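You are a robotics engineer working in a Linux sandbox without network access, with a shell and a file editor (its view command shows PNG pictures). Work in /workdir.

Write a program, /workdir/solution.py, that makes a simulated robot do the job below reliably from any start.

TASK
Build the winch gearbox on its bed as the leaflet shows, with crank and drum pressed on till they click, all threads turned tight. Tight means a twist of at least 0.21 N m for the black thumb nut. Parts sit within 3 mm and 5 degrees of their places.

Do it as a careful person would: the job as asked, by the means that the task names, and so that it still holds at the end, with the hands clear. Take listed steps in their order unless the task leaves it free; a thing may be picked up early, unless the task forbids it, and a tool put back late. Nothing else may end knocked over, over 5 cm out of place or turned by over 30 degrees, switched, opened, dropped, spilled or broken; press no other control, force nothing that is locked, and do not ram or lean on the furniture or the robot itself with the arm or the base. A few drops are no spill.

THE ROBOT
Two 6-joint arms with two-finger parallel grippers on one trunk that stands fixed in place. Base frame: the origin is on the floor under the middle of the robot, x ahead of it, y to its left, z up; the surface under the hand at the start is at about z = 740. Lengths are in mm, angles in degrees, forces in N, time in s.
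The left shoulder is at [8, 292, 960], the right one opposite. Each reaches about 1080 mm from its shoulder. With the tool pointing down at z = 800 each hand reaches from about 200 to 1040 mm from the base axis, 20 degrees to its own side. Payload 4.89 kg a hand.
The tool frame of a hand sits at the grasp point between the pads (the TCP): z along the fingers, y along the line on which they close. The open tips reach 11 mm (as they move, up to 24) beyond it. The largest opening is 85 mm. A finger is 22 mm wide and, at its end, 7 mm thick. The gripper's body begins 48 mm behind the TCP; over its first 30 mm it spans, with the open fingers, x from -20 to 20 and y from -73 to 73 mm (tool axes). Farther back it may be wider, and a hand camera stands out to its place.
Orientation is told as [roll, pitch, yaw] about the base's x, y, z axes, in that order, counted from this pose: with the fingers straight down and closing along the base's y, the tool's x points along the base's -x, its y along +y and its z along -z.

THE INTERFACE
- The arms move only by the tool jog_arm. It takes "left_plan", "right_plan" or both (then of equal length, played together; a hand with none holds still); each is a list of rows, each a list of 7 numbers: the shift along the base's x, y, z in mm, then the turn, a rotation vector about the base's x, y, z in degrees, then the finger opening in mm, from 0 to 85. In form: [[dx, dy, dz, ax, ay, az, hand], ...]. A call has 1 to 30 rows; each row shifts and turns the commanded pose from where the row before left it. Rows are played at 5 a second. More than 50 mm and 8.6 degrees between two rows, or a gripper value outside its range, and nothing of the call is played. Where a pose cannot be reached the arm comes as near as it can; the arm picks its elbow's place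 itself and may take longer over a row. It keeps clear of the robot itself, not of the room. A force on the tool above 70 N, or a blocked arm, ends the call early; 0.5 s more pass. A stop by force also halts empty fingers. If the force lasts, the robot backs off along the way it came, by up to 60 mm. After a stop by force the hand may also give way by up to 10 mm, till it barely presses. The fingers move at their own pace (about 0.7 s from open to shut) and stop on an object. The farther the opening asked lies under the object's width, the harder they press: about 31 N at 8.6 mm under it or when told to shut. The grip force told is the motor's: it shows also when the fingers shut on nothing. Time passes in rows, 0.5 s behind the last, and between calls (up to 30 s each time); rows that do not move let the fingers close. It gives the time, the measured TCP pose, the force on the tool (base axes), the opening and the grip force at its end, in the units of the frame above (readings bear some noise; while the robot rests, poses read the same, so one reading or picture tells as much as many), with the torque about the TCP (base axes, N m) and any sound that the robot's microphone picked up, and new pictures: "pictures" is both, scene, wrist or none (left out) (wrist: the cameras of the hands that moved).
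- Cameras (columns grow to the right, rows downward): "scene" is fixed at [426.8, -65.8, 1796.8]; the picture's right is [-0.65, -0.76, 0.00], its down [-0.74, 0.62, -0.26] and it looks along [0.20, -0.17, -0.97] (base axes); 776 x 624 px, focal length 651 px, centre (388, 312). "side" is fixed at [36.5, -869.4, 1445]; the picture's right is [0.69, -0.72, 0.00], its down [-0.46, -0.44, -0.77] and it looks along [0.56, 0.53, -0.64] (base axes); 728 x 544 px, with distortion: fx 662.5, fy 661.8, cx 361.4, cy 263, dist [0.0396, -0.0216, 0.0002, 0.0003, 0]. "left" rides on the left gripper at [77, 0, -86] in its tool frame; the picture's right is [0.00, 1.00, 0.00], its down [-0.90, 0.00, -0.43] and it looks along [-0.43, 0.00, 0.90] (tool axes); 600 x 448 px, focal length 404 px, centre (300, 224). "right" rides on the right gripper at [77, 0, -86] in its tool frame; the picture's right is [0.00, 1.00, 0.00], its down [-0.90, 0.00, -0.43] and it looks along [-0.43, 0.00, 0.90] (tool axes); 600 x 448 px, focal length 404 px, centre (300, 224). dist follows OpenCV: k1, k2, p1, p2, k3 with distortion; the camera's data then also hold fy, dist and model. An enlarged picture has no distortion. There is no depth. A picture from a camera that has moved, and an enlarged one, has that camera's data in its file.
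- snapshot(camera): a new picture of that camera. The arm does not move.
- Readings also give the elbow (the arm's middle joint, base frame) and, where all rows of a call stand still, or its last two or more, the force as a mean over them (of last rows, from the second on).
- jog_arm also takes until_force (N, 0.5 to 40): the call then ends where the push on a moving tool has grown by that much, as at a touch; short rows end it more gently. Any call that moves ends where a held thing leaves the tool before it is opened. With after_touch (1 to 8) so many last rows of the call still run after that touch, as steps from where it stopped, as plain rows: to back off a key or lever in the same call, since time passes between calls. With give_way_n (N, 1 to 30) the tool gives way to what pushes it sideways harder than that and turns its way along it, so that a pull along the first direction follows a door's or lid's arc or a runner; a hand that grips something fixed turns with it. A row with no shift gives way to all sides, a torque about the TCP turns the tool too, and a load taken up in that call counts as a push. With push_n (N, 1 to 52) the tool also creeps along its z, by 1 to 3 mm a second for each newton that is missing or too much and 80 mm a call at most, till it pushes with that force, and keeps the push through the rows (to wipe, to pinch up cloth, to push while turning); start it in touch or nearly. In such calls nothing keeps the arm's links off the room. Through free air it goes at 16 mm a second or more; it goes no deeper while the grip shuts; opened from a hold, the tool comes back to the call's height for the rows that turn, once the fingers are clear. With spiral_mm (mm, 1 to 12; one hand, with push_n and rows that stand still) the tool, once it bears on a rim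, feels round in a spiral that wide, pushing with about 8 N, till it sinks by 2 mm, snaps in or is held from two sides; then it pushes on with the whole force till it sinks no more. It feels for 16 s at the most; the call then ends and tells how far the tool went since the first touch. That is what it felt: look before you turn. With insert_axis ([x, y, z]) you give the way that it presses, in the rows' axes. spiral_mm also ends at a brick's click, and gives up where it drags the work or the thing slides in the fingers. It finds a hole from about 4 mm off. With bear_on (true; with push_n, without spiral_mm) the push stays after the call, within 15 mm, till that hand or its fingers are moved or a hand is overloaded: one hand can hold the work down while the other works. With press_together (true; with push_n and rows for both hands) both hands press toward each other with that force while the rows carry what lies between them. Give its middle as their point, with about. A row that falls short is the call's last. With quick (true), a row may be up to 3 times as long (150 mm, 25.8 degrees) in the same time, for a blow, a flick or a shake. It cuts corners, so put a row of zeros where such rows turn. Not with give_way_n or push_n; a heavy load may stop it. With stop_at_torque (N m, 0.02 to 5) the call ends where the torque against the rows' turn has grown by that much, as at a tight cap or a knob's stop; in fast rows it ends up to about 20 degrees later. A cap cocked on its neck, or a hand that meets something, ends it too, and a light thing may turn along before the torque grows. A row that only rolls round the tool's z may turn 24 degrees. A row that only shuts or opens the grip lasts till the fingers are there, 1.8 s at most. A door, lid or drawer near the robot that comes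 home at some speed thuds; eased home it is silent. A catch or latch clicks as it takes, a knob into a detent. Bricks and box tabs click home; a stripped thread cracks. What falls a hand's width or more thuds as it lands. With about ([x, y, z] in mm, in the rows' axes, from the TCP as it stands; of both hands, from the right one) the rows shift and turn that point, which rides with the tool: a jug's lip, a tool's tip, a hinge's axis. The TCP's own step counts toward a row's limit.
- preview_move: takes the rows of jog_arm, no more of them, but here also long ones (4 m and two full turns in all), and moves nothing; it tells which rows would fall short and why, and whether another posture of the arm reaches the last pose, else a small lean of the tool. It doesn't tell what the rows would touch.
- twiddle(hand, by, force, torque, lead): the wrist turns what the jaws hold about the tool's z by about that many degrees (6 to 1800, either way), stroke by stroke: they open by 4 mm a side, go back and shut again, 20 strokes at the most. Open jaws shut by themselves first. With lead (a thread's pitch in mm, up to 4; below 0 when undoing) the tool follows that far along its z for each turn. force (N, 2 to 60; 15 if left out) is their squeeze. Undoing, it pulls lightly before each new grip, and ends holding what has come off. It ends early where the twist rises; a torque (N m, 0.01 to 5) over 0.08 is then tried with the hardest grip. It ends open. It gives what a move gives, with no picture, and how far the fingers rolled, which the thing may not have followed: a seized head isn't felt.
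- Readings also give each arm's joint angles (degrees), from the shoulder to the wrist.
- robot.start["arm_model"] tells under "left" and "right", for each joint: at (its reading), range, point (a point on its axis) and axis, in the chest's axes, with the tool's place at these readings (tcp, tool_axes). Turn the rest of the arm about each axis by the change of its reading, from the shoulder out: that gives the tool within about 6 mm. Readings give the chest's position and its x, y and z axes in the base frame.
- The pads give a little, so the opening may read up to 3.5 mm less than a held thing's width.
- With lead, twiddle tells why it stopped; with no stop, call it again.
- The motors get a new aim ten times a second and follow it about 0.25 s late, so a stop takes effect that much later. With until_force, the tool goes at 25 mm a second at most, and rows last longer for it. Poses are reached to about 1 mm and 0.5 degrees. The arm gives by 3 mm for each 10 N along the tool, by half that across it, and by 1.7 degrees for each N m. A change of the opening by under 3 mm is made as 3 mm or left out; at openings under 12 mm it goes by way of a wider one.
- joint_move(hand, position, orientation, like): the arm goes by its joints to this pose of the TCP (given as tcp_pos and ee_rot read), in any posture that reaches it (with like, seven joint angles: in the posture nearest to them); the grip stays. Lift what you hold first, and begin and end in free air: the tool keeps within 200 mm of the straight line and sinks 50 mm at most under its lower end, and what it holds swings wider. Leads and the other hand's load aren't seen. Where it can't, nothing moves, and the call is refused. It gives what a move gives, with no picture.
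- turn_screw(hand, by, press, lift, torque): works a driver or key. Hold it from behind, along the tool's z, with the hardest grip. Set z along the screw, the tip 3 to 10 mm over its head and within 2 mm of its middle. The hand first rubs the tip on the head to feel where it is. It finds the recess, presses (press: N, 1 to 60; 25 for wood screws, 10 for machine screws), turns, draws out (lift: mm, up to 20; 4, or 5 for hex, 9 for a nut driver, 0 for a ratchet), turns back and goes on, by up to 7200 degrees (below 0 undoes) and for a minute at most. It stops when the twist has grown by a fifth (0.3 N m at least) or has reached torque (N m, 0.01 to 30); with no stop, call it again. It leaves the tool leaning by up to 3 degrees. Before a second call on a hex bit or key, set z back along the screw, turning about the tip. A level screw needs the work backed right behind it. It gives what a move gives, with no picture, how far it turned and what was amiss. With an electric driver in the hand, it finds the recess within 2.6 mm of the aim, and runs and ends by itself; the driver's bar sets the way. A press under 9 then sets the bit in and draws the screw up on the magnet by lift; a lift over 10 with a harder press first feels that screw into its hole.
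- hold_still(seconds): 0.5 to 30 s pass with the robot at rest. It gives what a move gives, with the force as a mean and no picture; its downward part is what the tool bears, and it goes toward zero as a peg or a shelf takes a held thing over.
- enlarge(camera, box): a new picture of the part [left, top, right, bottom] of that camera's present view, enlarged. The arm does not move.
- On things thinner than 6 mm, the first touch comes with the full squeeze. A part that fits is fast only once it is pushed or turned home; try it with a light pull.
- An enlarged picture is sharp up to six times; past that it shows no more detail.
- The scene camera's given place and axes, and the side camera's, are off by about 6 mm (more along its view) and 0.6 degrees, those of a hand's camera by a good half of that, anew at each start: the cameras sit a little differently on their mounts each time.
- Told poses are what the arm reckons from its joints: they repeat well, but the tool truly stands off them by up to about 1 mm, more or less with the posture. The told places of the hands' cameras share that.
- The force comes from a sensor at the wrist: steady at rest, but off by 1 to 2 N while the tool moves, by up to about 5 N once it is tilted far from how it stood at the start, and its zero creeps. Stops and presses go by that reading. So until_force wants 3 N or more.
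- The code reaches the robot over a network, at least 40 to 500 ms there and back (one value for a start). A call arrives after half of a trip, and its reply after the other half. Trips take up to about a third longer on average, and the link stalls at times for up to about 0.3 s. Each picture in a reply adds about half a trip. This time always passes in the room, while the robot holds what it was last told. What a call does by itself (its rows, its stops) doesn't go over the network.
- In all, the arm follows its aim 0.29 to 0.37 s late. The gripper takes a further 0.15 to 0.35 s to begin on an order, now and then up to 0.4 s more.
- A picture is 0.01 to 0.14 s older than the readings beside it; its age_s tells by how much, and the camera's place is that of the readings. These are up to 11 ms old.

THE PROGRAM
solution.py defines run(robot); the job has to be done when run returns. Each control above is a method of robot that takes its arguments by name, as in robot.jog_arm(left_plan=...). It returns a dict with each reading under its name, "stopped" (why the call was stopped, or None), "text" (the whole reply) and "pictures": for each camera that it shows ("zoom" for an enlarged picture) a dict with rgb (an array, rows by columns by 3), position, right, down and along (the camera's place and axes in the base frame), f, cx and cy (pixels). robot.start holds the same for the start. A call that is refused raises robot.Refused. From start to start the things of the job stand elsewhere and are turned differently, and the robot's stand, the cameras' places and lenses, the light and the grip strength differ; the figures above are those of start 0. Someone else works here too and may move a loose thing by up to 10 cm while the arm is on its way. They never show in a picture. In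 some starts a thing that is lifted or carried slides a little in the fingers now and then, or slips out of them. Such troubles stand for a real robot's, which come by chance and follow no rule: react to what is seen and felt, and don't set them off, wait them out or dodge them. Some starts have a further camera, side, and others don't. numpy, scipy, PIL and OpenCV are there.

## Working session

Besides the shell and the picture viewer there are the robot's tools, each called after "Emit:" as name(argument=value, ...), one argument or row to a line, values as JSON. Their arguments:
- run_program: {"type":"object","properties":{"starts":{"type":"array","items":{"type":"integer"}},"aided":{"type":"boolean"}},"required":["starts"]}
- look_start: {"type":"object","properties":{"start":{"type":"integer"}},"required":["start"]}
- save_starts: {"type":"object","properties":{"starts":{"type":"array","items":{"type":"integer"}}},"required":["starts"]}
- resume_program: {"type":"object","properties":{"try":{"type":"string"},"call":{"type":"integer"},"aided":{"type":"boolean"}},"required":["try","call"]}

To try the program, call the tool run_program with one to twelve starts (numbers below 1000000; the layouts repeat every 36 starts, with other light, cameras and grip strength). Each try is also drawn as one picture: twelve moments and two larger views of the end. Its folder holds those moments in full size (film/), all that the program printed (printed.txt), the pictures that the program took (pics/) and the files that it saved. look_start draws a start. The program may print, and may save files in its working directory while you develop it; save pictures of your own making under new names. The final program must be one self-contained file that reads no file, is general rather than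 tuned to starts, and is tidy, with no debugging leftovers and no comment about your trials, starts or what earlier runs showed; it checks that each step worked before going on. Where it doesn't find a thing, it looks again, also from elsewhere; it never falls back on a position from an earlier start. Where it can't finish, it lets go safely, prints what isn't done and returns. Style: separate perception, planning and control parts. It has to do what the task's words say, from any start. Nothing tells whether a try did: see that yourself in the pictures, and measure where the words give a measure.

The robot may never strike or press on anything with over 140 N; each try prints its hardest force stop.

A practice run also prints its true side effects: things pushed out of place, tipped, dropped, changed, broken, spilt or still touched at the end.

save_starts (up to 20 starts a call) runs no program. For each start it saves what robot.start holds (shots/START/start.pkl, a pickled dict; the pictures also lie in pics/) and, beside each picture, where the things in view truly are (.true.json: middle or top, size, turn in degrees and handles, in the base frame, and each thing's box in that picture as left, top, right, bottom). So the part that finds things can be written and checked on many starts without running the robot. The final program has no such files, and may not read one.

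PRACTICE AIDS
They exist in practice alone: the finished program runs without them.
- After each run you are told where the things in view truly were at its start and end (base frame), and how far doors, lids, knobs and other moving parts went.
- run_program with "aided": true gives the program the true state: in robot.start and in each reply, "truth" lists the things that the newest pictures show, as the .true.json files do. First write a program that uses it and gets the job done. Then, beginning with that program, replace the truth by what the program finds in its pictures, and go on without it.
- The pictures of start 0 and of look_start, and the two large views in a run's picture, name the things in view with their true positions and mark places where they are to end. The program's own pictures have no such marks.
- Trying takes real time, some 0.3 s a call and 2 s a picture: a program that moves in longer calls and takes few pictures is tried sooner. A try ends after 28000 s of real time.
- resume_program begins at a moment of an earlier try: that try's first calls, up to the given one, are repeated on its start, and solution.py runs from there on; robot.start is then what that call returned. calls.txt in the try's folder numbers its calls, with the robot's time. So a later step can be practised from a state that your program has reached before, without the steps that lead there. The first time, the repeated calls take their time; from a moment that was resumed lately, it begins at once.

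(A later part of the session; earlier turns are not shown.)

```bash
cd /workdir && cat src/24_fallen.py src/30_plan.py
```

```text
# ======================================================================================
# Perception: parts that were moved or have fallen, in any pose
# ======================================================================================

def colour_patches(view, kind, table):
    """Patches of the part's colour that could be the part: the pixel in the middle of each, and by
    what factor its area is off."""
    usual = ConvexHull(np.vstack(kind.painted or kind.bodies)).area / 4
    scale = view.scale(view.on_plane(np.array(view.shape[::-1]) / 2, table))
    mask = cv2.morphologyEx(np.uint8(view.colour(kind.colour) > 0.5), cv2.MORPH_CLOSE, disc(1.5 * scale))
    _, _, stats, middles = cv2.connectedComponentsWithStats(mask * np.uint8(view.clear))
    shares = [area / view.scale(view.on_plane(middle, table)) ** 2 / usual for area, middle in zip(stats[1:, 4], middles[1:])]
    return [(middle, max(share, 1 / share)) for middle, share in zip(middles[1:], shares) if 0.15 < share < 2.6]


def likely_places(views, kind, table, near):
    """Where the views show something like the part, best first."""
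    ranked = [(view.on_plane(pixel, table + 12), odd) for view in views for pixel, odd in colour_patches(view, kind, table)]
    places = []
    for place, _ in sorted(ranked, key=lambda item: np.linalg.norm(item[0] - near) + 60 * item[1]):
        if all(np.linalg.norm(place - other) > 35 for other in places):
            places.append(place)
    return places


def triangulate(views, kind, table, near):
    """The point at which the rays to the nearest patch of the part's colour meet; None if too few show one."""
    planes, sums = [], []
    for view in views:
        patches = colour_patches(view, kind, table)
        if patches:
            pixel, _ = min(patches, key=lambda patch: np.linalg.norm(view.on_plane(patch[0], near[2]) - near) + 8 * patch[1])
            ray = view.on_plane(pixel, table) - view.camera.at
            planes.append(np.eye(3) - np.outer(ray, ray) / (ray @ ray))
            sums.append(planes[-1] @ view.camera.at)
    return np.linalg.solve(sum(planes) + 0.003 * np.eye(3), sum(sums) + 0.003 * near) if len(planes) > 1 else None


class Silhouettes:
    """Fits a part's outline to its colour round a point in several views."""

    def __init__(self, views, kind, point):
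        self.kind, self.bodies, self.sights = kind, kind.painted or kind.bodies, []
        self.middle = np.vstack(self.bodies).mean(0)
        self.radius = np.linalg.norm(np.vstack(self.bodies) - self.middle, axis=1).max()
        for view in views:
            pixel, half = view.project(point), (self.radius + 14) * view.scale(point)
            (left, top), (right, bottom) = (np.clip(pixel + d, 0, view.shape[::-1]).astype(int) for d in (-half, half))
            if right > left and bottom > top:
                colour, clear = (image[top:bottom, left:right] for image in (view.colour(kind.colour), view.clear))
                colour = clear * cv2.morphologyEx(colour, cv2.MORPH_CLOSE, disc(2 * view.scale(point)))
                self.sights.append((view, (left, top, right, bottom), colour.copy(), clear.copy(), colour.sum()))

    def overlap(self, pose):
        """What outline and colour have in common, as a share of what either covers."""
        common, either = 0.0, 1.0
        for view, window, colour, clear, area in self.sights:
            mask = view.outline([pose(body) for body in self.bodies], window)
            both = colour[mask > 0].sum()
            common, either = common + both, either + area + clear[mask > 0].sum() - both
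        return common / either

    def centred(self, point, axes):
        return Pose(point - axes @ self.middle, axes)

    def polish(self, pose, freedoms):
        """Nudges the pose ever more finely along these of the shifts and turns. Gives overlap and pose."""
        moves = (np.eye(6) * np.repeat([1, np.degrees(1.5 / self.radius)], 3))[freedoms]
        best = self.overlap(pose)
        for size in (4, 2, 1, 0.5):
            before = -1.0
            while best > before:
                before = best
                for move in size * np.vstack([moves, -moves]):
                    trial = self.centred(pose(self.middle) + move[:3], turned(move[3:]) @ pose.axes)
                    best, pose = max((best, pose), (self.overlap(trial), trial), key=lambda option: option[0])
        return best, pose

    def laid(self, pose, levels):
        """The pose turned on to the face that points down most nearly, and put on the nearest level."""
        corners = np.vstack(self.kind.bodies)
        normals = ConvexHull(pose(corners)).equations[:, :3]
        turn = Rotation.align_vectors(-UP, normals[np.argmin(normals[:, 2])])[0].as_matrix()
        pose = self.centred(pose(self.middle), turn @ pose.axes)
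        bottom = pose(corners)[:, 2].min()
        return pose.shifted(UP * (min(levels, key=lambda level: abs(level - bottom)) - bottom))

    def fit(self, point, levels):
        """The best overlap and its pose; lying flat on one of the levels counts in a pose's favour."""
        turns = np.arange(0, self.kind.period or 1, 30)
        angles = [(turn, tilt, yaw) for turn in turns for tilt in range(0, 181, 18)
                  for yaw in np.linspace(0, 360, 1 + int(19 * np.sin(np.radians(tilt))), endpoint=False)]
        trials = [self.centred(point, axes) for axes in Rotation.from_euler("zyz", angles, degrees=True).as_matrix()]
        starts = []
        for pose in sorted(trials, key=self.overlap, reverse=True):
            if len(starts) < 6 and all(self.angle(pose, other) > 40 for other in starts):
                starts.append(pose)
        free = [self.polish(pose, range(6)) for pose in starts]
        flat = [self.polish(self.laid(pose, levels), [0, 1, 5]) for _, pose in free]
        return max(free + [(overlap + 0.04, pose) for overlap, pose in flat], key=lambda option: option[0])

    def angle(self, a, b):
        cosines = (a.axes * b.axes).sum(0)[[0, 2] if self.kind.period else [2]]
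        return np.degrees(np.arccos(np.clip((np.abs(cosines) if self.kind.reversible else cosines).min(), -1, 1)))


def drum_ends(views, pose):
    """The drum's outline is the same both ways round; its foot is the end with the dark bore."""
    darkness = 0.0
    for end, sign in ((pose, 1), (flipped(DRUM, pose), -1)):
        for view in views:
            sight_line = view.camera.at - end.at
            facing = -end.axes[:, 2] @ sight_line / np.linalg.norm(sight_line)
            bore, face = (view.sample(view.rgb, end(circle(radius))).mean() for radius in (4, 15))
            if facing > 0.25 and view.sample(view.clear, end(circle(15))).mean() > 0.7:
                darkness += sign * facing * (0.8 - bore / face)
    return pose if darkness > 0 else flipped(DRUM, pose)


def find_pose(views, kind, table, near, known):
    """The part near that point, however it lies; None if there is none."""
    rough = Thing(kind, Pose(near - UP * kind.height / 2))
    point = triangulate([view.less_misleading(known, rough) for view in views], kind, table, near)
    if point is None:
        return None
    rough = Thing(kind, Pose(point - UP * kind.height / 2))
    levels = table + np.array([0, REST.height if kind is BRIDGE else PLATE_TOP])
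    overlap, pose = Silhouettes([view.less_misleading(known, rough) for view in views], kind, point).fit(point, levels)
    if kind is DRUM:
        pose = drum_ends(views, pose)
    if kind.reversible and pose.axes[2, 2] < 0:
        pose = flipped(kind, pose)
    if not kind.period:
        pose = pose @ Pose.level([0, 0, 0], bearing(pose.axes[2]))
    return Thing(kind, pose) if overlap > 0.5 else None
# ======================================================================================
# Planning: reach and room
# ======================================================================================

TIGHT, EASY, WIDE = 2.5, 7.0, 13.0    # sideways margins round obstacles
HEADROOM = 10.0                       # kept over obstacles on the way
TRAVEL_HEIGHT = 62.0                  # over the bench, where no loose part stands higher
CARRY_HEIGHT = 8.0                    # the same for a held part, which should not have far to fall
CLIMB = 0.8                           # the slope on which a way rises to an obstacle
BACK_OFF = 75.0                       # from a grip to the place from which the hand looks at it
RELEASE_GAP = 10.0                    # by which the fingers open to let go
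DROP_HEIGHT = 3.0                     # from which a part may settle on the bench
DOME = np.vstack([-UP, circle(0.6, -0.8, 8), circle(0.92, -0.38, 12)])


def arm_posture(hand, stances):
    """For each stance: how much reach the arm has to spare (below 0 where it can't take it), points along
    its wrist and forearm, and the yaw that the stance has when the last joint stays within its range."""
    axes = tool_axes(stances)
    wrist = stances[:, :3] - HAND_LENGTH * axes[:, :, 2] - SHOULDERS[hand]
    swing = np.arcsin(np.clip(WRIST_OFFSETS[hand] / np.hypot(wrist[:, 0], wrist[:, 1]), -1, 1))
    azimuth = np.degrees(np.arctan2(wrist[:, 1], wrist[:, 0]) - swing)
    side = heading(azimuth + 90)
    pivot = np.cross(axes[:, :, 2], side)
    bend = np.linalg.norm(pivot, axis=1, keepdims=True)
    pivot /= np.maximum(bend, 1e-6)
    knuckle = wrist - WRIST_LINK * pivot
    cuff = knuckle - WRIST_OFFSETS[hand] * side
    span = np.linalg.norm(cuff, axis=1, keepdims=True)
    along = (UPPER_ARM ** 2 - FOREARM ** 2 + span ** 2) / (2 * span)
    elbow = (along * cuff + np.sqrt(np.maximum(UPPER_ARM ** 2 - along ** 2, 0)) * np.cross(cuff, side)) / span
    twist = np.degrees(np.arctan2((pivot * axes[:, :, 1]).sum(1), -(pivot * axes[:, :, 0]).sum(1)))
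    spare = np.min([813 - span[:, 0], span[:, 0] - 210, 300 * (bend[:, 0] - 0.35), 3 * (168 - np.abs(twist)),
                    (cuff * heading(azimuth)).sum(1) - 120], 0)
    links = np.stack([knuckle, (knuckle + cuff) / 2] + [cuff + t * (elbow - cuff) for t in (0, 0.2, 0.4, 0.6)], 1)
    return spare, links + SHOULDERS[hand], azimuth - twist + wrapped(stances[:, YAW] - azimuth + twist)


def unwound(hand, stance):
    return np.append(stance[:YAW], arm_posture(hand, np.array([stance], float))[2])


def backed_off(stances, by):
    stances = np.array(stances, float)
    stances[..., :3] -= by * tool_axes(stances)[..., 2]
    return stances


def between(start, goal):
    """Stances closely spaced on the straight way."""
    count = int(max(np.linalg.norm((goal - start)[:3]) / 12, np.linalg.norm((goal - start)[3:]) / 5)) + 2
    return np.linspace(start, goal, count)


def surface_points(bodies, spacing):
    points = []
    for body in bodies:
        hull, n = ConvexHull(body), int(np.ptp(body, axis=0).max() / spacing) + 1
        weights = np.array([(i, j, n - i - j) for i in range(n + 1) for j in range(n + 1 - i)]) / n
        dense = (weights @ body[hull.simplices]).reshape(-1, 3)
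        points += [body[hull.vertices], dense[np.unique(np.round(dense / spacing), axis=0, return_index=True)[1]]]
    return np.vstack(points)


@cache
def finger_points(opening):
    bodies = finger_bodies(opening)
    return np.vstack([surface_points(bodies[:2], 7), surface_points(bodies[2:], 13)])


@cache
def wrist_points():
    return surface_points(WRIST_BODIES, 22)


@cache
def part_points(kind):
    return surface_points(kind.bodies, 10)


class Relief:
    """The height of all that stands on the bench, on a grid."""
    LOW, STEP, SHAPE = np.array([0.0, -1200.0]), 2.0, (800, 1200)

    def __init__(self, table, things):
        self.table, self.heights, self._grown = table, np.full(self.SHAPE, table, np.float32), {}
        for thing in things:
            for body in thing.bodies():
                self._add(body)

    def _cells(self, points):
        cells = np.rint((points[..., :2] - self.LOW) / self.STEP).astype(int)
        return np.clip(cells[..., 0], 0, self.SHAPE[0] - 1), np.clip(cells[..., 1], 0, self.SHAPE[1] - 1)

    def _add(self, body):
        (i0, i1), (j0, j1) = self._cells(np.array([body.min(0), body.max(0)]))
        places = self.LOW + self.STEP * grid(np.arange(i0, i1 + 1), np.arange(j0, j1 + 1))
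        faces = ConvexHull(body).equations
        slopes = np.where(np.abs(faces[:, 2]) < 1e-6, 1e-6, faces[:, 2])
        limits = -(places @ faces[:, :2].T + faces[:, 3]) / slopes
        top, bottom = limits[:, slopes > 0].min(1), limits[:, slopes < 0].max(1)
        window = self.heights[i0:i1 + 1, j0:j1 + 1]
        window[:] = np.maximum(window, np.where(top >= bottom, top, -np.inf).reshape(window.shape))

    def under(self, points, margin):
        """The greatest height within the margin round each point."""
        if margin not in self._grown:
            cells = np.arange(-int(margin / self.STEP), int(margin / self.STEP) + 1) * self.STEP
            self._grown[margin] = cv2.dilate(self.heights, np.uint8(np.hypot(cells, cells[:, None]) <= margin + 0.5))
        return self._grown[margin][self._cells(points)]

    def gap(self, stances, points, margin, floor=0.0):
        """For each stance, how far the tool with these points of its frame could still sink."""
        placed = points @ tool_axes(stances).swapaxes(1, 2) + stances[:, None, :3]
        return (placed[..., 2] - np.maximum(self.under(placed, margin), self.table + floor)).min(1)

    def arm_gap(self, hand, stances, margin):
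        """The same for wrist, hand camera and forearm."""
        links = (arm_posture(hand, stances)[1][:, :, None] + 56 * DOME).reshape(len(stances), -1, 3)
        return np.minimum((links[..., 2] - self.under(links, margin)).min(1), self.gap(stances, wrist_points(), margin))

    def open_tracks(self, start, goal, area):
        """Pairs of turning points for ways that keep within the area and pass over few things, best first."""
        def cost(a, b):
            points = a[..., None, :] + np.linspace(0, 1, 40)[:, None] * (b - a)[..., None, :]
            risky = sum(self.under(points, margin) > self.table + 1 for margin in (WIDE, 2 * WIDE, 3 * WIDE))
            outside = ((points < area[0]) | (points > area[1]))[..., :2].any(-1)
            return np.linalg.norm(b - a, axis=-1) * (1 + (2 * risky + 6 * outside).mean(-1))

        start, goal = start[:3], np.append(goal[:2], start[2])
        firsts = np.vstack([start, grid(*(np.arange(a, b, 35) for a, b in zip(area[0][:2], area[1][:2])), start[2:])])
        seconds = np.vstack([goal, goal + circle(100, count=16)])
        totals = cost(start, firsts)[:, None] + cost(firsts[:, None], seconds) + cost(seconds, goal)
        return [(firsts[k // len(seconds)], seconds[k % len(seconds)]) for k in np.argsort(totals, axis=None)[:60:3]]

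    def route(self, hand, start, goal, points, area=None):
        """Stances that lead from start to goal clear of everything. For a held part give the area:
        it then goes low and over bare bench as far as it can."""
        start, goal = unwound(hand, start), unwound(hand, goal)
        near = np.append(start[:3] + goal[:3] + SHOULDERS[hand] * [0.5, 0.5, 0], start[3:] + goal[3:]) / [2.5, 2.5, 2, 2, 2, 2]
        detours = [[], [np.append(start[:3], goal[3:])], [np.append(goal[:3], start[3:])], [near],
                   [np.append(near[:3], start[3:]), np.append(near[:3], goal[3:])]]
        if area is not None:
            low = np.array([*goal[:2], min(start[2], goal[2]), *goal[3:]])
            detours = [[np.append(first, start[3:]), np.append(second, goal[3:]), low]
                       for first, second in self.open_tracks(start, goal, area)] + detours
        best = (-25.0, None)
        for margin, detour in itertools.product((WIDE, EASY), detours):
            corners = [start, *detour] + ([] if len(detour) == 3 else [goal])
            track = np.vstack([between(a, b) for a, b in zip(corners, corners[1:])])
            gap = np.minimum(self.gap(track, points, margin, TRAVEL_HEIGHT if area is None else CARRY_HEIGHT),
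                             self.arm_gap(hand, track, margin))
            run = np.append(0, np.cumsum(np.linalg.norm(np.diff(track, axis=0) * [1, 1, 0, 2, 2, 2], axis=1)))
            ramps = track[:, 2] - gap + HEADROOM - CLIMB * np.maximum(np.abs(run[:, None] - run) - 12, 0)
            track[:, 2] = np.maximum(track[:, 2], ramps.max(1))
            best = max(best, (arm_posture(hand, track)[0].min(), [*track, goal]), key=lambda option: option[0])
            if best[0] > 0:
                break
        if not best[1]:
            raise Trouble(f"no free way for the {hand} hand")
        return best[1]

    def viewpoint(self, hand, target, distance, yaw, slant):
        """A stance from which the hand camera sees the target over the finger tips, as nearly as
        can be from that distance, towards that yaw and that far from straight down."""
        aim = CAMERA_TILT / 2
        options = grid(aim - slant + np.arange(-48, 25, 6), yaw + np.arange(-180, 180, 15), distance * np.array([1, 1.25, 1.6, 2]))
        stances = np.column_stack([np.zeros((len(options), 4)), options[:, :2]])
        axes = tool_axes(stances)
        rays = axes @ [-np.sin(np.radians(aim)), 0, np.cos(np.radians(aim))]
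        stances[:, :3] = target - options[:, 2:] * rays - axes @ CAMERA_AT
        costs = (np.abs(options[:, 0] - aim + slant) + 0.5 * np.abs(options[:, 1] - yaw) + 40 * (options[:, 2] / distance))
        usable = (arm_posture(hand, stances)[0] > 5) & (np.abs(options[:, 0]) < 50)
        for k in np.flatnonzero(usable)[np.argsort(costs[usable])]:
            stance = stances[k:k + 1]
            if min(self.gap(stance, finger_points(FULL_OPENING), WIDE, TRAVEL_HEIGHT),
                   self.arm_gap(hand, stance, WIDE)) > HEADROOM:
                return stance[0], costs[k]
        return None, np.inf


# ======================================================================================
# Planning: how to take a part and where to put it
# ======================================================================================

@dataclass(eq=False)
class Grip:
    tool: Pose      # in the part's frame
    rolled: bool
    cost: float


@dataclass
class Transfer:
    hand: str
    source: Pose    # of the part
    grip: Pose      # the tool in the part's frame
    opening: float
    goal: Pose      # of the part
    seats: bool     # whether the goal is its seat


@cache
def possible_grips(kind, steepest):
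    """All ways in which the pads can hold the part without touching the rest of it, best first.
    The fingers come from at most `steepest` off its axis."""
    tilts = [(lean, 0) for lean in np.arange(-180, 180, 7.5) if abs(lean) <= steepest]
    tilts += [(0, roll) for roll in (-12, -6, 6, 12) if kind.period]
    rises = (0, 3, -3, 6, 10, -7) + (14, 18, 23) * (steepest > 90)
    hulls = [ConvexHull(body).equations for body in kind.bodies]
    fingers = np.vstack([finger_points(kind.width + gap) for gap in (4, 12, 24)])
    flanks = grid([0], [-kind.width / 2, kind.width / 2], np.linspace(*kind.zone, 41)).reshape(2, -1, 3)
    depth, full_bite, grips = tip_depth(kind.width), min(kind.zone[1] - max(kind.zone[0], kind.tips), 10), []
    for (lean, roll), side in itertools.product(tilts, kind.sides):
        axes, sides = tool_axes([0, 0, 0, roll, lean, side]), flanks @ turned(UP * side).T
        corner = PAD_HALF_WIDTH * abs(axes[2, 0]) + kind.width / 2 * abs(axes[2, 1])
        for offset, rise in itertools.product((0, -4.5, 4.5, -9, 9), rises):
            tool = Pose(UP * (kind.tips + rise + corner) + offset * heading(side) - depth * axes[:, 2], axes)
            tool = tool.shifted(axes[:, 1] * tool.inverse()(UP * np.mean(kind.zone))[1])
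            x, _, z = np.moveaxis(tool.inverse()(sides), -1, 0)
            covered = (np.abs(x) <= PAD_HALF_WIDTH - 1) & (z <= depth - 0.5 * abs(axes[2, 0])) & (z >= depth - PAD_LENGTH)
            bite = covered.mean(1).min() * np.ptp(kind.zone)
            if bite >= (7.5 if roll else 3.5) and all(
                    (tool(fingers) @ faces[:, :3].T + faces[:, 3]).max(1).min() > 1 for faces in hulls):
                twist = min(abs(wrapped(side, 180)), 30)
                cost = abs(lean) + 3 * abs(roll) + twist + abs(rise) + 0.3 * abs(offset) + 3 * max(full_bite - bite, 0)
                grips.append(Grip(tool, roll != 0, cost))
    return sorted(grips, key=lambda grip: grip.cost)


def stances_for(poses, grip):
    tools = [pose @ grip for pose in poses]
    angles = Rotation.from_matrix([tool.axes @ FINGERS_DOWN for tool in tools]).as_euler("xyz", degrees=True)
    return np.column_stack([[tool.at for tool in tools], angles])


def alike(kind, pose):
    """The poses in which the part looks just as in this one."""
    ends = [pose] + [flipped(kind, pose)] * bool(kind.reversible and pose.axes[2, 2] < 0.7)
    return [end @ Pose.level([0, 0, 0], turn) for end in ends for turn in np.arange(0, 360, kind.period or 15)]


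def stance_costs(relief, hand, stances, kind, opening, lift):
    """How awkward it is to grip or let go in each stance, with room for that lift; infinite where
    it cannot be done."""
    costs = np.full(len(stances), np.inf)
    usable = np.flatnonzero(tool_axes(stances)[:, 2, 2] < -0.42)
    if len(usable):
        moved = [stances[usable], backed_off(stances[usable], BACK_OFF), raised(stances[usable], lift)]
        spare = np.full(len(stances), -1.0)
        spare[usable] = arm_posture(hand, np.vstack(moved))[0].reshape(3, -1).min(0)
        usable = np.flatnonzero(spare > 0)
    for width, back in ((opening, 0), (kind.width, 0), (opening, 25), (opening, 50), (opening, BACK_OFF)):
        if len(usable):
            placed = backed_off(stances[usable], back)
            usable = usable[(relief.gap(placed, finger_points(width), TIGHT) > 0.4) & (relief.arm_gap(hand, placed, EASY) > 5)]
    if len(usable):
        cramped = sum(relief.gap(stances[usable], finger_points(opening), margin) < 0.4 for margin in (EASY, WIDE))
        cramped += relief.arm_gap(hand, stances[usable], WIDE) < 2 * HEADROOM
        costs[usable] = 15 * cramped + np.maximum(12 - spare[usable], 0)
    return costs


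def free_spots(relief, spots, near):
    """Of these bare spots, some with room all round and within easy reach of the right hand."""
    reach = np.linalg.norm((spots - SHOULDERS["right"])[:, :2], axis=1)
    spots = spots[(reach > 400) & (reach < 820) & (relief.under(spots, 52) <= relief.table + 1)]
    spots, chosen = spots[np.argsort(np.linalg.norm(spots - near, axis=1))], []
    for spot in spots:
        if all(np.linalg.norm(spot - other) > 45 for other in chosen):
            chosen.append(spot)
    return chosen[:25]


def standing(thing, spots, axes, relief):
    """Poses of the thing on the bench at these spots, tilted like `axes`, in which it touches nothing."""
    points, poses = part_points(thing.kind), []
    for spot, yaw in itertools.product(spots, np.arange(0, 360, 30)):
        pose = Pose(np.zeros(3), turned(UP * yaw) @ axes)
        pose = pose.shifted(spot - pose(UP * thing.kind.height / 2) * [1, 1, 0] - UP * pose(points)[:, 2].min())
        if relief.under(pose(points), WIDE).max() <= relief.table + 1:
            poses.append(pose)
    return poses


def destinations(relief, thing, seat_pose, spots):
    """Where the thing may go next, best first: whether that is its seat, its poses there, and how
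    far off its axis the fingers may come. A part that cannot be stood up in one go is set down
    leaning, so that it tips the rest of the way, or else brought into the open as it lies."""
    if thing.upright or thing.kind is AXLE:
        yield True, alike(thing.kind, seat_pose), 60 if thing.kind is AXLE else 23
    near = free_spots(relief, spots, thing.middle)
    if thing.kind is AXLE:
        yield False, standing(thing, near, turned([0, 90, 0]), relief), 120
    elif thing.upright:
        yield False, standing(thing, near, np.eye(3), relief), 60
    else:
        for tilt in (0, 15, 35, 55):
            if tilt < max(thing.tilt - 40, 1):
                yield False, standing(thing, near[:6], turned([0, tilt, 0]), relief), 180
        yield False, standing(thing, near[:6], thing.pose.axes, relief), 180


def plan_transfer(relief, thing, seat_pose, spots, yaw_now, rng=None):
    """The easiest way to bring the thing to its seat with the right hand, or else with either hand
    to a handier place; None if there is none. With rng the choice varies."""
    kind, sources = thing.kind, alike(thing.kind, thing.pose)

    def noisy(costs):
        return costs + (rng.uniform(0, 20, len(costs)) if rng else 0)

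    @cache
    def picks_with(grip, hand, gap):
        picks = stances_for(sources, grip.tool)
        return picks, noisy(stance_costs(relief, hand, picks, kind, kind.width + gap, 70 if kind is AXLE else 45))

    for seats, goals, steepest in destinations(relief, thing, seat_pose, spots):
        best = (np.inf, None)
        for grip, hand, gap in itertools.product(possible_grips(kind, steepest), ["right"] + ["left"] * (not seats), (22, 10)):
            cost = grip.cost + 25 * (hand == "left") + 20 * (gap < 22)
            if cost >= best[0] or not goals or (seats and grip.rolled and kind is not BRIDGE):
                continue
            picks, pick_costs = picks_with(grip, hand, gap)
            if cost + pick_costs.min() >= best[0]:
                continue
            places = raised(stances_for(goals, grip.tool), 0 if seats else DROP_HEIGHT)
            place_costs = noisy(stance_costs(relief, hand, places, kind, kind.width + RELEASE_GAP, 70))
            place_costs += 0.02 * np.linalg.norm(places[:, :3] - thing.middle, axis=1) * (not seats)
            pick_yaws, place_yaws = arm_posture(hand, picks)[2], arm_posture(hand, places)[2]
            totals = (cost + (pick_costs + 0.02 * np.abs(pick_yaws - yaw_now))[:, None] + place_costs
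                      + 0.04 * np.abs(pick_yaws[:, None] - place_yaws))
            i, j = np.unravel_index(np.argmin(totals), totals.shape)
            if totals[i, j] < best[0]:
                best = (totals[i, j], Transfer(hand, sources[i], grip.tool, kind.width + gap, goals[j], seats))
        if best[1]:
            return best[1]
    return None


def settled_hold(measured, grip):
    """The part's pose in the tool frame once the pads have centred and squared it."""
    error = measured @ grip
    lean = Rotation.from_matrix(error.axes).as_rotvec(degrees=True)[1]
    return Pose(error.at * [1, 0, 1], turned([0, lean, 0])) @ grip.inverse()
```

```bash
cd /workdir && cat src/40_arm.py src/45_scout.py
```

```text
# ======================================================================================
# Control: the arms
# ======================================================================================

ROW_SHIFT, ROW_TURN, MOST_ROWS = 45.0, 7.5, 30
FEELING_STEP, FEELING_FORCE = 3.0, 8.0


def rows_through(stances):
    poses = [tool_pose(stance) for stance in stances]
    return [[*(b.at - a.at), *Rotation.from_matrix(b.axes @ a.axes.T).as_rotvec(degrees=True)]
            for a, b in zip(poses, poses[1:])]


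def rows_along(way, pace):
    """Rows for the way through these stances, slowing down at its ends and at sharp corners."""
    corners = [way[0]]
    for stance in way[1:]:
        if np.abs(stance - corners[-1]).max() > 0.2:
            corners.append(stance)
    steps = np.diff(corners, axis=0) / np.repeat([ROW_SHIFT, ROW_TURN], 3) / pace
    lengths = np.linalg.norm(steps, axis=1)
    marks = np.append(0, np.cumsum(lengths))
    bends = np.linalg.norm(np.diff(steps / lengths[:, None], axis=0), axis=1)
    halts, stops = [0, *marks[1:-1][bends > 0.72], marks[-1]], [0]
    for a, b in zip(halts, halts[1:]):
        count = int(np.ceil(b - a)) + 2
        shares = np.minimum(np.minimum(np.arange(1, count + 1), np.arange(count, 0, -1)), 3)
        stops += list(a + (b - a) * np.cumsum(shares) / shares.sum())
    return rows_through(np.column_stack([np.interp(stops, marks, values) for values in np.transpose(corners)]))


class Arm:
    """One arm with its gripper and its camera."""

    def __init__(self, robot, hand):
        self.robot, self.hand, self.reading = robot, hand, robot.start
        self.opening, self.heard = FULL_OPENING, ""
        self.lens = robot.start["pictures"][hand]
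        self.camera = self.pose.inverse() @ camera_pose(self.lens)
        self.mount, self.gains = Pose(np.zeros(3)), white_balance(self.lens["rgb"], np.ones(3))

    @property
    def stance(self):
        return unwound(self.hand, np.append(self.reading[f"{self.hand}_tcp_pos"], self.reading[f"{self.hand}_ee_rot"]))

    @property
    def pose(self):
        return tool_pose(self.stance)

    @property
    def width(self):
        return self.reading[f"{self.hand}_width"]

    def call(self, control, **given):
        """Runs a control, and gives the reason why it stopped early, if it did."""
        try:
            self.reading = getattr(self.robot, control)(**given)
        except self.robot.Refused as refusal:
            raise Trouble(f"{control} was refused: {refusal}")
        self.heard += f" {self.reading.get('heard') or ''}"
        return self.reading["stopped"]

    def jog(self, rows, **options):
        plan = [[*map(float, row), float(self.opening)] for row in rows]
        return self.call("jog_arm", **{f"{self.hand}_plan": plan}, **options)

    def follow(self, way, pace=1.0):
        """Moves through free air along these stances, and makes up for what is missing at the end."""
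        for rest in (way, way[-1:]):
            rows = rows_along([self.stance, *rest], pace)
            for part in np.array_split(rows, len(rows) // MOST_ROWS + 1):
                stopped = self.jog([*part, np.zeros(6)])
                if stopped:
                    raise Trouble(stopped)
            if np.linalg.norm((self.stance - way[-1])[:3]) < 2.5:
                return
        raise Trouble(f"the {self.hand} hand did not get where it was sent")

    def feel(self, goal):
        """Moves slowly towards the goal till it touches something. Gives the way that is left."""
        start, goal = self.stance, unwound(self.hand, goal)
        count = int(np.clip(np.linalg.norm((goal - start)[:3]) / FEELING_STEP, 1, MOST_ROWS))
        self.jog(rows_through(np.linspace(start, goal, count + 1)), until_force=FEELING_FORCE)
        return np.linalg.norm((self.stance - goal)[:3])

    def press(self, force, turns, **options):
        """Pushes straight down with that force for as many rows as there are turns about the upright."""
        self.jog([[0, 0, 0, 0, 0, turn] for turn in turns], push_n=force, insert_axis=[0, 0, -1], **options)

    def grip(self, opening):
        self.opening = min(opening, FULL_OPENING)
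        self.jog([np.zeros(6)])

    def back_off(self, by=BACK_OFF):
        self.follow([backed_off(self.stance, by)], pace=0.5)

    def look(self, point=None, size=0.0):
        """A new view: the whole picture, or the part that shows so many mm round the point."""
        whole = np.array(self.lens["rgb"].shape[1::-1])
        corner, extent = np.zeros(2), whole
        if point is not None:
            camera = self.pose @ self.camera @ self.mount
            extent = whole * np.clip(size * self.lens["f"] / np.linalg.norm(point - camera.at) / whole[1], 0.25, 1)
            corner = np.clip(project(self.lens, camera, point) - extent / 2, 0, whole - extent)
        window = [int(round(value)) for value in (*corner, *(corner + extent))]
        picture = self.robot.enlarge(camera=self.hand, box=window)["pictures"]["zoom"]
        if point is None:
            self.gains = white_balance(picture["rgb"], self.gains)
        fingers = [self.pose(body) for body in finger_bodies(self.width, 0.5)]
        return View(picture, self.mount, white_balance(picture["rgb"], self.gains), fingers)


@dataclass
class Bench:
    """What is known about the things on the bench."""
    bed: Pose = field(default_factory=lambda: Pose.level(UP * BENCH_TOP))
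    fixed: list = field(default_factory=list)
    loose: list = field(default_factory=list)
    fitted: list = field(default_factory=list)
    missing: list = field(default_factory=list)     # each with the pose in which it was last known
    spots: np.ndarray = None

    @property
    def table(self):
        return self.bed.at[2]

    def things(self, but=None):
        return [thing for thing in self.fixed + self.loose + self.fitted if thing is not but]

    def relief(self, but=None):
        return Relief(self.table, self.things(but))

    def racked(self, thing):
        """Whether it is an axle that stands in the rack."""
        return thing.kind is AXLE and thing.upright and abs(thing.pose.at[2] - self.table - RACK_FLOOR) < 2

    def file(self, thing, under=None):
        """Moves the thing to that list, or takes it out of all."""
        for things in (self.fixed, self.loose, self.fitted, self.missing):
            things[:] = [other for other in things if other is not thing] + [thing] * (things is under)


class Hands:
    """Moves either arm about the bench while the other one waits out of the way."""

    def __init__(self, robot, bench):
        self.arms, self.bench = {hand: Arm(robot, hand) for hand in ("left", "right")}, bench

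    def travel(self, arm, stance, load=None):
        """`load` is the held thing, with its pose in the tool frame."""
        points = [finger_points(round(arm.width))]
        points.append(load.pose(part_points(load.kind)) if load else finger_points(round(arm.opening)))
        area = self.bench.bed.at + CARRY_AREA if load else None
        arm.follow(self.bench.relief().route(arm.hand, arm.stance, stance, np.vstack(points), area), 0.55 if load else 1.0)

    def park(self, but=None):
        for hand, arm in self.arms.items():
            if hand != but and np.abs(arm.stance - PARKED[hand]).max() > 10:
                self.travel(arm, PARKED[hand])

    def send(self, hand, stance, opening):
        self.park(but=hand)
        arm = self.arms[hand]
        arm.opening = min(opening, FULL_OPENING)
        self.travel(arm, stance)
        return arm
# ======================================================================================
# Control: looking round
# ======================================================================================

SURVEY_DISTANCE = 430.0
SURVEY = [("left", x, 540) for x in (260, 20, -220)] + [("right", -220, 170), ("right", -220, -270), ("right", 20, -270),
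                                                        ("right", 260, -270), ("right", 260, 170), ("right", 20, 170)]
SURVEY_SHIFTS = [(0, 0, 0), (-90, 110, 0), (40, -400, 0)]
# Distance, yaw and slant of the views of the bed from which each hand camera is calibrated.
CALIBRATION = {"right": [(280, 0, 12), (190, -90, 12), (200, -150, 12), (190, 0, 30), (180, 0, 0), (190, 90, 12), (200, 150, 12)],
               "left": [(330, -45, 40), (200, -45, 40), (220, -100, 30), (220, 10, 30)]}
SEATED = 2.5    # how far off its seat a part may seem to sit


def view_size(kind):
    """How many mm a close view of such a part should show."""
    return 45 + 2 * max(abs(x) + radius for x, _, radius in kind.rings)


class Scout:
    """Carries the hand cameras about, and keeps what is known of the bench up to date."""

    def __init__(self, hands, bench):
        self.hands, self.bench = hands, bench

    def view(self, target, distance, yaw=0.0, slant=0.0, size=None, hands=("right", "left")):
        """A list with one view of the target; empty if no hand gets to see it."""
        relief = self.bench.relief()
        options = [(*relief.viewpoint(hand, target, distance, yaw, slant), hand) for hand in hands]
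        stance, cost, hand = min(options, key=lambda option: option[1] + 40 * (option[2] == "left"))
        if stance is None:
            return []
        try:
            arm = self.hands.send(hand, stance, FULL_OPENING)
        except Trouble:
            return []
        return [arm.look(target, size) if size else arm.look()]

    def survey(self, shift):
        """Views of the whole workplace, by hand."""
        views = {"left": [], "right": []}
        for hand, x, y in SURVEY:
            views[hand] += self.view(self.bench.bed.at + [x, y, 0] + shift, SURVEY_DISTANCE, hands=[hand])
        return views

    def explore(self):
        """Finds the bed, what stands round it, and the parts; calibrates the hand cameras on the way."""
        bench = self.bench
        bench.fixed = [Thing(Kind("unseen", "", [box([200, -1100, 0], [1500, 1100, 275])]), bench.bed)]
        self.hands.park()
        bench.bed = self.look_for_bed()
        surveys = self.survey(SURVEY_SHIFTS[0])
        views = surveys["left"] + surveys["right"]
        self.note_fixtures(views)
        for hand in ("right", "left"):
            mount = self.calibrate_hand(hand)
            for view in surveys[hand]:
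                view.remount(mount)
        self.note_fixtures(views)
        bench.spots = find_bare_spots(self.chart(views), bench.table)
        self.note_parts(views)
        for shift in SURVEY_SHIFTS[1:]:
            if any(self.lacking(kind) for kind in KIT):
                self.note_parts(sum(self.survey(shift).values(), []))

    def look_for_bed(self):
        views = []
        for x, y in itertools.product((650, 850, 450), (-300, 50, -600)):
            views += self.view(np.array([x, y, BENCH_TOP]), SURVEY_DISTANCE, slant=10, hands=["right"])
            bed = find_bed(views, BENCH_TOP) if views else None
            if bed:
                return bed
        raise Defeat("the bed is not found")

    def calibrate_hand(self, hand):
        arm, views = self.hands.arms[hand], []
        for farther in (0, 40):
            for distance, yaw, slant in CALIBRATION[hand]:
                views += self.view(self.bench.bed([0, 0, BUSH_TOP]), distance + farther, yaw, slant, 150, [hand])
            try:
                arm.mount, self.bench.bed = calibrate(views, self.bench.bed, hand == "left")
                return arm.mount
            except Trouble as trouble:
                print(f"{hand} camera: {trouble}")
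        if hand == "right":
            raise Defeat("the right hand camera cannot be calibrated")
        return arm.mount

    def chart(self, views):
        return Chart(views, self.bench.bed.at + [-340, -600, 0], self.bench.bed.at + [440, 560, 0])

    def unexplained(self, views, but=None):
        """The views with only the bench top left in them, and what is not yet known on it."""
        known = [thing for thing in self.bench.things() if thing.kind is not but]
        return [view.less(known, self.bench.bed.at + box(*BENCH_AREA)) for view in views]

    def known(self, kind):
        return [thing for thing in self.bench.loose if thing.kind is kind]

    def lacking(self, kind):
        return KIT[kind] - sum(thing.kind is kind for thing in self.bench.loose + self.bench.fitted)

    def note_fixtures(self, views):
        bed = self.bench.bed
        self.bench.fixed = [Thing(kind, bed) for kind in BED] + find_leaflets(views, bed) + find_clutter(views, bed)

    def note_parts(self, views):
        """Looks for the parts that are still lacking, as they were laid out."""
        bench = self.bench
        if self.lacking(BRIDGE):
            pose = find_bridge(self.chart(self.unexplained(views)), bench.table + REST.height)
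            if pose:
                self.note(Thing(BRIDGE, pose))
        for kinds in ([SHORT_SPACER, LONG_SPACER, PINION, DOUBLE_GEAR, DRUM_GEAR, CRANK, DRUM], [NUT]):
            wanted = {kind: self.lacking(kind) for kind in kinds if self.lacking(kind)}
            bench.loose += find_parts(self.unexplained(views), wanted, bench.table)
        if self.lacking(AXLE):
            self.note_rack(views)

    def note(self, thing):
        self.bench.file(thing, self.bench.loose)
        if thing.kind is BRIDGE and thing.upright and abs(thing.pose.at[2] - self.bench.table - REST.height) < 1:
            self.bench.fixed.append(Thing(REST, thing.pose.shifted(-UP * REST.height)))

    def note_rack(self, views):
        """Finds the rack, and looks into each of its slots."""
        bench = self.bench
        before = [thing for thing in bench.things() if thing.kind is RACK or bench.racked(thing)]
        pose = find_rack(self.chart(views), bench.table, self.lacking(AXLE) + sum(map(bench.racked, before)))
        axles = []
        for x in RACK_SLOTS if pose else ():
            axle = Thing(AXLE, pose @ Pose.level([x, 0, RACK_FLOOR]))
            for view in self.view(axle.pose(UP * AXLE.height), 190, 0, 10, view_size(AXLE) + 30):
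                axles += [Thing(AXLE, seen) for seen in [sight(view, axle, [])] if seen]
        if axles:
            for thing in before:
                bench.file(thing)
            bench.fixed.append(Thing(RACK, pose))
            bench.loose += axles

    def find(self, kind):
        """The loose parts of this kind, after a search for any that went missing."""
        bench = self.bench
        lost = [thing for thing in bench.missing if thing.kind is kind]
        near = np.append(lost[0].middle[:2], bench.table) if lost else bench.bed.at
        for shift in [None] * bool(lost) + SURVEY_SHIFTS:
            if self.lacking(kind):
                views = sum(self.survey(shift).values() if shift else (self.view(near, 340, yaw, 8) for yaw in (0, 120)), [])
                if views and kind is AXLE and (not lost or bench.racked(lost[0])):
                    self.note_rack(views)
                for place in likely_places(self.unexplained(views, but=PLATE), kind, bench.table, near)[:4]:
                    if self.lacking(kind) and all(np.linalg.norm(thing.middle - place) > 25 for thing in self.known(kind)):
                        self.examine(kind, place)
        for thing in lost:
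            bench.file(thing)
        if not self.known(kind):
            raise Defeat(f"no {kind.name} is found")
        return self.known(kind)

    def examine(self, kind, place):
        """Looks at the place from all sides, and notes the part if it is there."""
        length = np.ptp(np.vstack(kind.bodies), axis=0).max()
        views = sum((self.view(place, 170 + 0.7 * length, yaw, 28, 90 + length) for yaw in (150, 60, -30, -120)), [])
        thing = find_pose(views, kind, self.bench.table, place, self.bench.things())
        if thing:
            self.note(thing)

    def height_on_pin(self, thing, rises):
        """By how much the thing sits over the pose in which it is believed to be; None if it is gone.
        The right hand has just backed off from it."""
        kind, arm, top = thing.kind, self.hands.arms["right"], thing.pose(UP * thing.kind.height)
        views, yaw = [arm.look(top, view_size(kind))], arm.stance[YAW]
        for turns in ([-110], [110, 180]):
            for turn in turns:
                views += self.view(top, 170 + 100 * (kind is BRIDGE), yaw + turn * np.sign(yaw + 0.1), 25, view_size(kind), ["right"])
            rise = sight_on_pin(views, kind, thing.pose, rises)
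            if rise is not None and abs(rise) <= SEATED:
                break
        return rise
```

```bash
cd /workdir && cat src/50_job.py; cat dev/h_drop.py dev/h_main.py dev/rec.py
```

```text
# ======================================================================================
# Control: the job
# ======================================================================================

ATTEMPTS = 12
HOVER = 14.0                           # over the place where a carried part first touches
SLIDE = 6.5                            # how far a part may have slid out of the fingers unnoticed
WIGGLE = [3] * 4 + [-3] * 8 + [3] * 4  # degrees a row, to let gear teeth find their gaps
PRESSING_FORCES = (30, 38, 46)


class Builder:
    """Takes the parts to their seats, one step of the leaflet after the other."""

    def __init__(self, robot):
        self.bench = Bench()
        self.hands = Hands(robot, self.bench)
        self.scout = Scout(self.hands, self.bench)
        self.to_do = list(STEPS)
        self.rng = np.random.default_rng(0)
        self.held = None    # arm, thing and its pose in the tool frame

    def build(self):
        self.scout.explore()
        while self.to_do:
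            self.fit(self.to_do[0])
            print(f"done: {self.to_do.pop(0).title}")

    def fit(self, seat):
        failures = 0
        for _ in range(ATTEMPTS):
            try:
                if not self.seated(seat):
                    self.bring(seat, failures > 1)
                for thing in self.seated(seat):
                    self.check_seat(thing, seat)
                    if seat.home:
                        (self.screw if seat.kind is NUT else self.press_home)(thing, seat)
                    return
            except Trouble as trouble:
                print(f"{seat.title}: {trouble}")
                failures += 1
                self.let_go(seat)
        raise Defeat(f"gave up on the {seat.title}")

    def seated(self, seat):
        """A list with the part that was put on this seat, if there is one."""
        place = seat.pose(self.bench.bed, seat.rest).at
        return [thing for thing in self.bench.fitted
                if thing.kind is seat.kind and np.linalg.norm((thing.pose.at - place)[:2]) < 5]

    def bring(self, seat, vary):
        """Moves a part to its seat, or else to a handier place."""
        bench = self.bench
        thing = min(self.scout.find(seat.kind),
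                    key=lambda thing: (thing.upright, np.linalg.norm(thing.middle - SHOULDERS["right"])))
        transfer = plan_transfer(bench.relief(but=thing), thing, seat.pose(bench.bed, seat.rest), bench.spots,
                                 self.hands.arms["right"].stance[YAW], self.rng if vary else None)
        if not transfer:
            bench.file(thing, bench.missing)
            raise Trouble("there is no way to take it")
        self.pick(thing, transfer)
        if not transfer.seats:
            self.lower(transfer.goal, 0)
            self.release(transfer.goal, bench.loose if thing.upright else bench.missing)
        elif self.lower(transfer.goal, seat.entry - seat.rest) < SLIDE:
            self.release(transfer.goal, bench.fitted)
        else:
            raise Trouble("it does not go on to its seat")

    def check_seat(self, thing, seat):
        rise = self.scout.height_on_pin(thing, np.arange(-10 if seat.home else -3, 24))
        if rise is None:
            self.bench.file(thing, self.bench.missing)
            raise Trouble("it is not on its seat")
        thing.pose = thing.pose.shifted(UP * rise * (abs(rise) > SEATED))
        if rise > SEATED:
            self.bench.file(thing, self.bench.loose)
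            raise Trouble(f"it sits {rise} mm too high")

    def pick(self, thing, transfer):
        bench, kind = self.bench, thing.kind
        thing.pose = transfer.source
        arm = self.hands.send(transfer.hand, backed_off(stance_of(thing.pose @ transfer.grip), BACK_OFF), transfer.opening)
        bench.file(thing, bench.missing)
        pose = sight(arm.look(thing.middle, view_size(kind) + kind.height / 2), thing, bench.things())
        if not pose:
            raise Trouble("it is no longer where it was seen")
        thing.pose = pose
        grasp = unwound(arm.hand, stance_of(pose @ transfer.grip))
        arm.follow([backed_off(grasp, 40)], pace=0.5)
        if arm.feel(grasp) > 3:
            arm.back_off()
            raise Trouble("the fingers met something on the way down")
        arm.grip(0)
        if abs(arm.width - kind.width) > 4:
            arm.grip(transfer.opening)
            arm.back_off()
            raise Trouble("the fingers did not close on it")
        bench.file(thing)
        self.held, arm.heard = (arm, thing, settled_hold(arm.pose.inverse() @ pose, transfer.grip)), ""

    def check_grip(self):
        arm, thing, _ = self.held
        if arm.width < thing.kind.width - 5:
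            raise Trouble("it slipped out of the fingers")

    def lower(self, goal, way):
        """Carries the held part over the goal and lowers it by feel; for the last `way` mm it slides
        on a pin or in a hole. Gives by how much it stays short."""
        arm, thing, hold = self.held
        home = unwound(arm.hand, stance_of(goal @ hold.inverse()))
        self.hands.travel(arm, raised(home, way + HOVER), Thing(thing.kind, hold))
        place, short = home[:2], np.inf
        for attempt in range(5):
            self.check_grip()
            arm.feel(np.array([*place, home[2] - 5, *home[3:]]))
            before, short = short, arm.stance[2] - home[2]
            if short < 2 or way < 2 or before - 0.5 < short < SLIDE:
                break
            if attempt and short > way - 5:
                arm.press(10, [0] * 5, spiral_mm=5)
            else:
                pin = (goal.at - arm.pose.at) * [1, 1, 0]
                arm.press(10, WIGGLE if thing.kind.toothed else [0] * 8, about=pin.tolist())
            place = arm.stance[:2]
        self.check_grip()
        return short

    def release(self, pose, under):
        arm, thing, _ = self.held
        self.held, thing.pose = None, pose
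        self.bench.file(thing, under)
        arm.grip(thing.kind.width + RELEASE_GAP)
        arm.back_off()

    def let_go(self, seat):
        """Puts a held part back where it came from. One that has slipped out counts as missing,
        unless it may have fallen on to its seat."""
        if not self.held:
            return
        arm, thing, hold = self.held
        try:
            self.check_grip()
            points = thing.pose(part_points(thing.kind))
            short = self.lower(thing.pose, (self.bench.relief().under(points, EASY) - points[:, 2]).max())
            self.release(thing.pose, self.bench.loose if short < SLIDE else self.bench.missing)
        except Trouble:
            if self.held:
                self.held, thing.pose = None, arm.pose @ hold
                drop = thing.pose.at - seat.pose(self.bench.bed, seat.rest).at
                over_seat = np.linalg.norm(drop[:2]) < 10
                thing.pose = thing.pose.shifted(-drop * over_seat)
                self.bench.file(thing, self.bench.fitted if over_seat else self.bench.missing)
                arm.grip(thing.kind.width + RELEASE_GAP)

    def screw(self, nut, seat):
        """Turns the nut down its stud till the twist rises to NUT_TORQUE."""
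        grasp = self.stance_over(nut, NUT.tips, NUT.width + RELEASE_GAP, but=nut)
        arm = self.hands.send("right", raised(grasp, 25), NUT.width + RELEASE_GAP)
        arm.feel(grasp)
        stopped = None
        for _ in range(6):
            stopped = stopped or arm.call("twiddle", hand="right", by=1800, lead=THREAD_PITCH, torque=NUT_TORQUE)
        arm.grip(NUT.width + RELEASE_GAP)
        arm.back_off()
        nut.pose = seat.pose(self.bench.bed, seat.home)
        rise = self.scout.height_on_pin(nut, np.arange(-3, 14))
        if rise is None:
            self.bench.file(nut, self.bench.missing)
            raise Trouble("it came off its stud")
        if rise > SEATED or "torque asked" not in (stopped or ""):
            nut.pose = nut.pose.shifted(UP * max(rise, 0))
            raise Trouble(f"it is not tight yet ({stopped})")

    def press_home(self, thing, seat):
        """Presses on the part with shut finger tips till it clicks."""
        touch = self.stance_over(thing, thing.kind.height + 1, 0)
        arm = self.hands.send("right", raised(touch, 20), 0)
        arm.feel(raised(touch, -6))
        for force in PRESSING_FORCES:
            if "snap" not in arm.heard:
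                arm.press(force, [0] * 10)
        arm.back_off()
        if "snap" not in arm.heard:
            raise Trouble("no click was heard")

    def stance_over(self, thing, tips, opening, but=None):
        """The upright stance of the right hand with its tips that high over the thing's foot,
        turned so that it has room."""
        relief, now = self.bench.relief(but), self.hands.arms["right"].stance[YAW]
        at = thing.pose.at + UP * (tips + tip_depth(opening))
        stances = grid(at[:1], at[1:2], at[2:], [0], [0], now + np.arange(-180, 180, 15))
        spare, _, yaws = arm_posture("right", stances)
        cramped = sum(relief.gap(stances, finger_points(opening), margin) < 0 for margin in (TIGHT, EASY))
        return unwound("right", stances[np.argmin(1000 * (spare < 0) + 200 * cramped + np.abs(yaws - now))])


def run(robot):
    builder = Builder(robot)
    try:
        builder.build()
    except (Trouble, Defeat) as trouble:
        print(f"{trouble}. Not done: {', '.join(seat.title for seat in builder.to_do)}")
    try:
        builder.hands.park()
    except Trouble as trouble:
        print(f"the hands are not parked: {trouble}")
# ---------------------------------------------------------------- dev harness: the real program, recorded
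import traceback as _tb, time as _time
_print, _log = print, open('log.txt', 'w')
_state = {}
STOP_AFTER = None


def print(*a):
    r = _state['rec']
    _print(f"[{r._n} t={r.time:.0f}]", *a, file=_log, flush=True)
    if str(a[0]).startswith(('end', 'Trace')):
        _print(f"[{r._n}]", *a)


def _snapshot(builder):
    b = builder.bench
    out = {name: [(t.kind.name, t.kind.colour, t.kind.bodies if t.kind.name in ('clutter', 'unseen') else None, t.pose.at.copy(), t.pose.axes.copy()) for t in getattr(b, name)]
           for name in ('fixed', 'loose', 'fitted', 'missing')}
    out['bed'] = (b.bed.at.copy(), b.bed.axes.copy())
    out['arms'] = {h: (a.mount.at.copy(), a.mount.axes.copy(), np.array(a.gains), a.opening) for h, a in builder.hands.arms.items()}
    out['to_do'] = len(builder.to_do)
    held = builder.held
    out['held'] = held and (held[0].hand, held[1].kind.name, held[2].at.copy(), held[2].axes.copy())
    return out


class _Rec(Recorder):
    time = 0.0

    def _save(self, name, given, reply):
        self.time = reply.get('time_s', self.time)
        NOTE.clear()
        if 'builder' in _state:
            NOTE.update(_snapshot(_state['builder']))
        NOTE['stack'] = [f.name for f in _tb.extract_stack() if f.filename.endswith('solution.py')][2:-2]
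        NOTE['cpu'] = _time.process_time()
        Recorder._save(self, name, given, reply)


class _Dropper:
    """dev only: lets go of the part somewhere along its first carry, to practise the recovery"""
    def __init__(self, rec):
        self.rec, self.Refused, self.start, self.done = rec, rec.Refused, rec.start, set()
        self.rng = np.random.default_rng(int(abs(sum(rec.start['right_tcp_pos'])) * 1000) + SEED)
        self.first = self.rng.choice(FIRSTS)

    def __getattr__(self, name):
        return getattr(self.rec, name)

        b = _state['builder']; step = len(STEPS) - len(b.to_do)
        stack = [f.name for f in _tb.extract_stack()]
        if b.held and 'travel' in stack and step not in self.done and step >= self.first:
            key = [k for k in given if k.endswith('_plan')][0]; rows = [list(r) for r in given[key]]
            end = b.held[0].stance[:2] + np.sum(rows, 0)[:2]
            last = np.linalg.norm(end - b.to_do[0].pose(b.bed if hasattr(b, 'bed') else b.bench.bed, 0).at[:2]) < 45
            if len(rows) > 8 and (last or self.rng.random() < 0.3):
                self.done.add(step)
                if self.rng.random() < CHANCE:
                    k = int(self.rng.integers(3, len(rows) - 2))
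                    rows = rows[:k + 3]
                    for r in rows[k:]:
                        r[6] = b.held[1].kind.width + 12
                    self.rec.jog_arm(**{key: rows + [[0.0] * 6 + [rows[-1][6]]] * (len(rows) < 30)})
                    reply = dict(self.rec.jog_arm(**{key: [[0.0] * 7]}))
                    reply['stopped'] = 'injected drop'
                    return reply
        return self.rec.jog_arm(**given)


SEED, FIRSTS, CHANCE = 0, [0, 0, 4, 4, 7, 10, 11], 0.8
_Builder = Builder


class Builder(_Builder):
    def __init__(self, robot):
        _Builder.__init__(self, robot)
        _state['builder'] = self
        if STOP_AFTER is not None:
            self.to_do = self.to_do[:STOP_AFTER]


_run = run


def run(robot):
    _state['rec'] = _Rec(robot)
    try:
        _run(_Dropper(_state['rec']))
    except Exception:
        print(_tb.format_exc()[-900:])
    print(f"end, {len(_state['builder'].to_do)} to do, cpu {_time.process_time():.0f}, t {_state['rec'].time:.0f}")
# ---------------------------------------------------------------- dev harness: the real program, recorded
import traceback as _tb, time as _time
_print, _log = print, open('log.txt', 'w')
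_state = {}
STOP_AFTER = None


def print(*a):
    r = _state['rec']
    _print(f"[{r._n} t={r.time:.0f}]", *a, file=_log, flush=True)
    if not str(a[0]).startswith('done:'):
        _print(f"[{r._n}]", *a)


def _snapshot(builder):
    b = builder.bench
    out = {name: [(t.kind.name, t.kind.colour, t.kind.bodies if t.kind.name in ('clutter', 'unseen') else None, t.pose.at.copy(), t.pose.axes.copy()) for t in getattr(b, name)]
           for name in ('fixed', 'loose', 'fitted', 'missing')}
    out['bed'] = (b.bed.at.copy(), b.bed.axes.copy())
    out['arms'] = {h: (a.mount.at.copy(), a.mount.axes.copy(), np.array(a.gains), a.opening) for h, a in builder.hands.arms.items()}
    out['to_do'] = len(builder.to_do)
    held = builder.held
    out['held'] = held and (held[0].hand, held[1].kind.name, held[2].at.copy(), held[2].axes.copy())
    return out


class _Rec(Recorder):
    time = 0.0

    def _save(self, name, given, reply):
        self.time = reply.get('time_s', self.time)
        NOTE.clear()
        if 'builder' in _state:
            NOTE.update(_snapshot(_state['builder']))
        NOTE['stack'] = [f.name for f in _tb.extract_stack() if f.filename.endswith('solution.py')][2:-2]
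        NOTE['cpu'] = _time.process_time()
        Recorder._save(self, name, given, reply)


_Builder = Builder


class Builder(_Builder):
    def __init__(self, robot):
        _Builder.__init__(self, robot)
        _state['builder'] = self
        if STOP_AFTER is not None:
            self.to_do = self.to_do[:STOP_AFTER]


_run = run


def run(robot):
    _state['rec'] = _Rec(robot)
    try:
        _run(_state['rec'])
    except Exception:
        print(_tb.format_exc()[-900:])
    print(f"end, {len(_state['builder'].to_do)} to do, cpu {_time.process_time():.0f}, t {_state['rec'].time:.0f}")


# ---------------------------------------------------------------- dev-only recorder
import pickle as _pickle, os as _os


class Recorder:
    def __init__(self, robot):
        self._robot, self.Refused, self.start, self._n = robot, robot.Refused, robot.start, 0
        self._file = open('rec.pkl', 'wb')
        self._save('start', {}, robot.start)

    def _save(self, name, given, reply):
        r = dict(reply)
        r['pictures'] = {c: dict(p, rgb=cv2.imencode('.jpg', p['rgb'], [cv2.IMWRITE_JPEG_QUALITY, 96, cv2.IMWRITE_JPEG_SAMPLING_FACTOR, cv2.IMWRITE_JPEG_SAMPLING_FACTOR_444])[1]) for c, p in reply.get('pictures', {}).items()}
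        _pickle.dump((self._n, name, given, r, dict(NOTE)), self._file)
        self._file.flush()

    def __getattr__(self, name):
        def call(**given):
            self._n += 1
            reply = getattr(self._robot, name)(**given)
            self._save(name, given, reply)
            return reply
        return call


NOTE = {}
```

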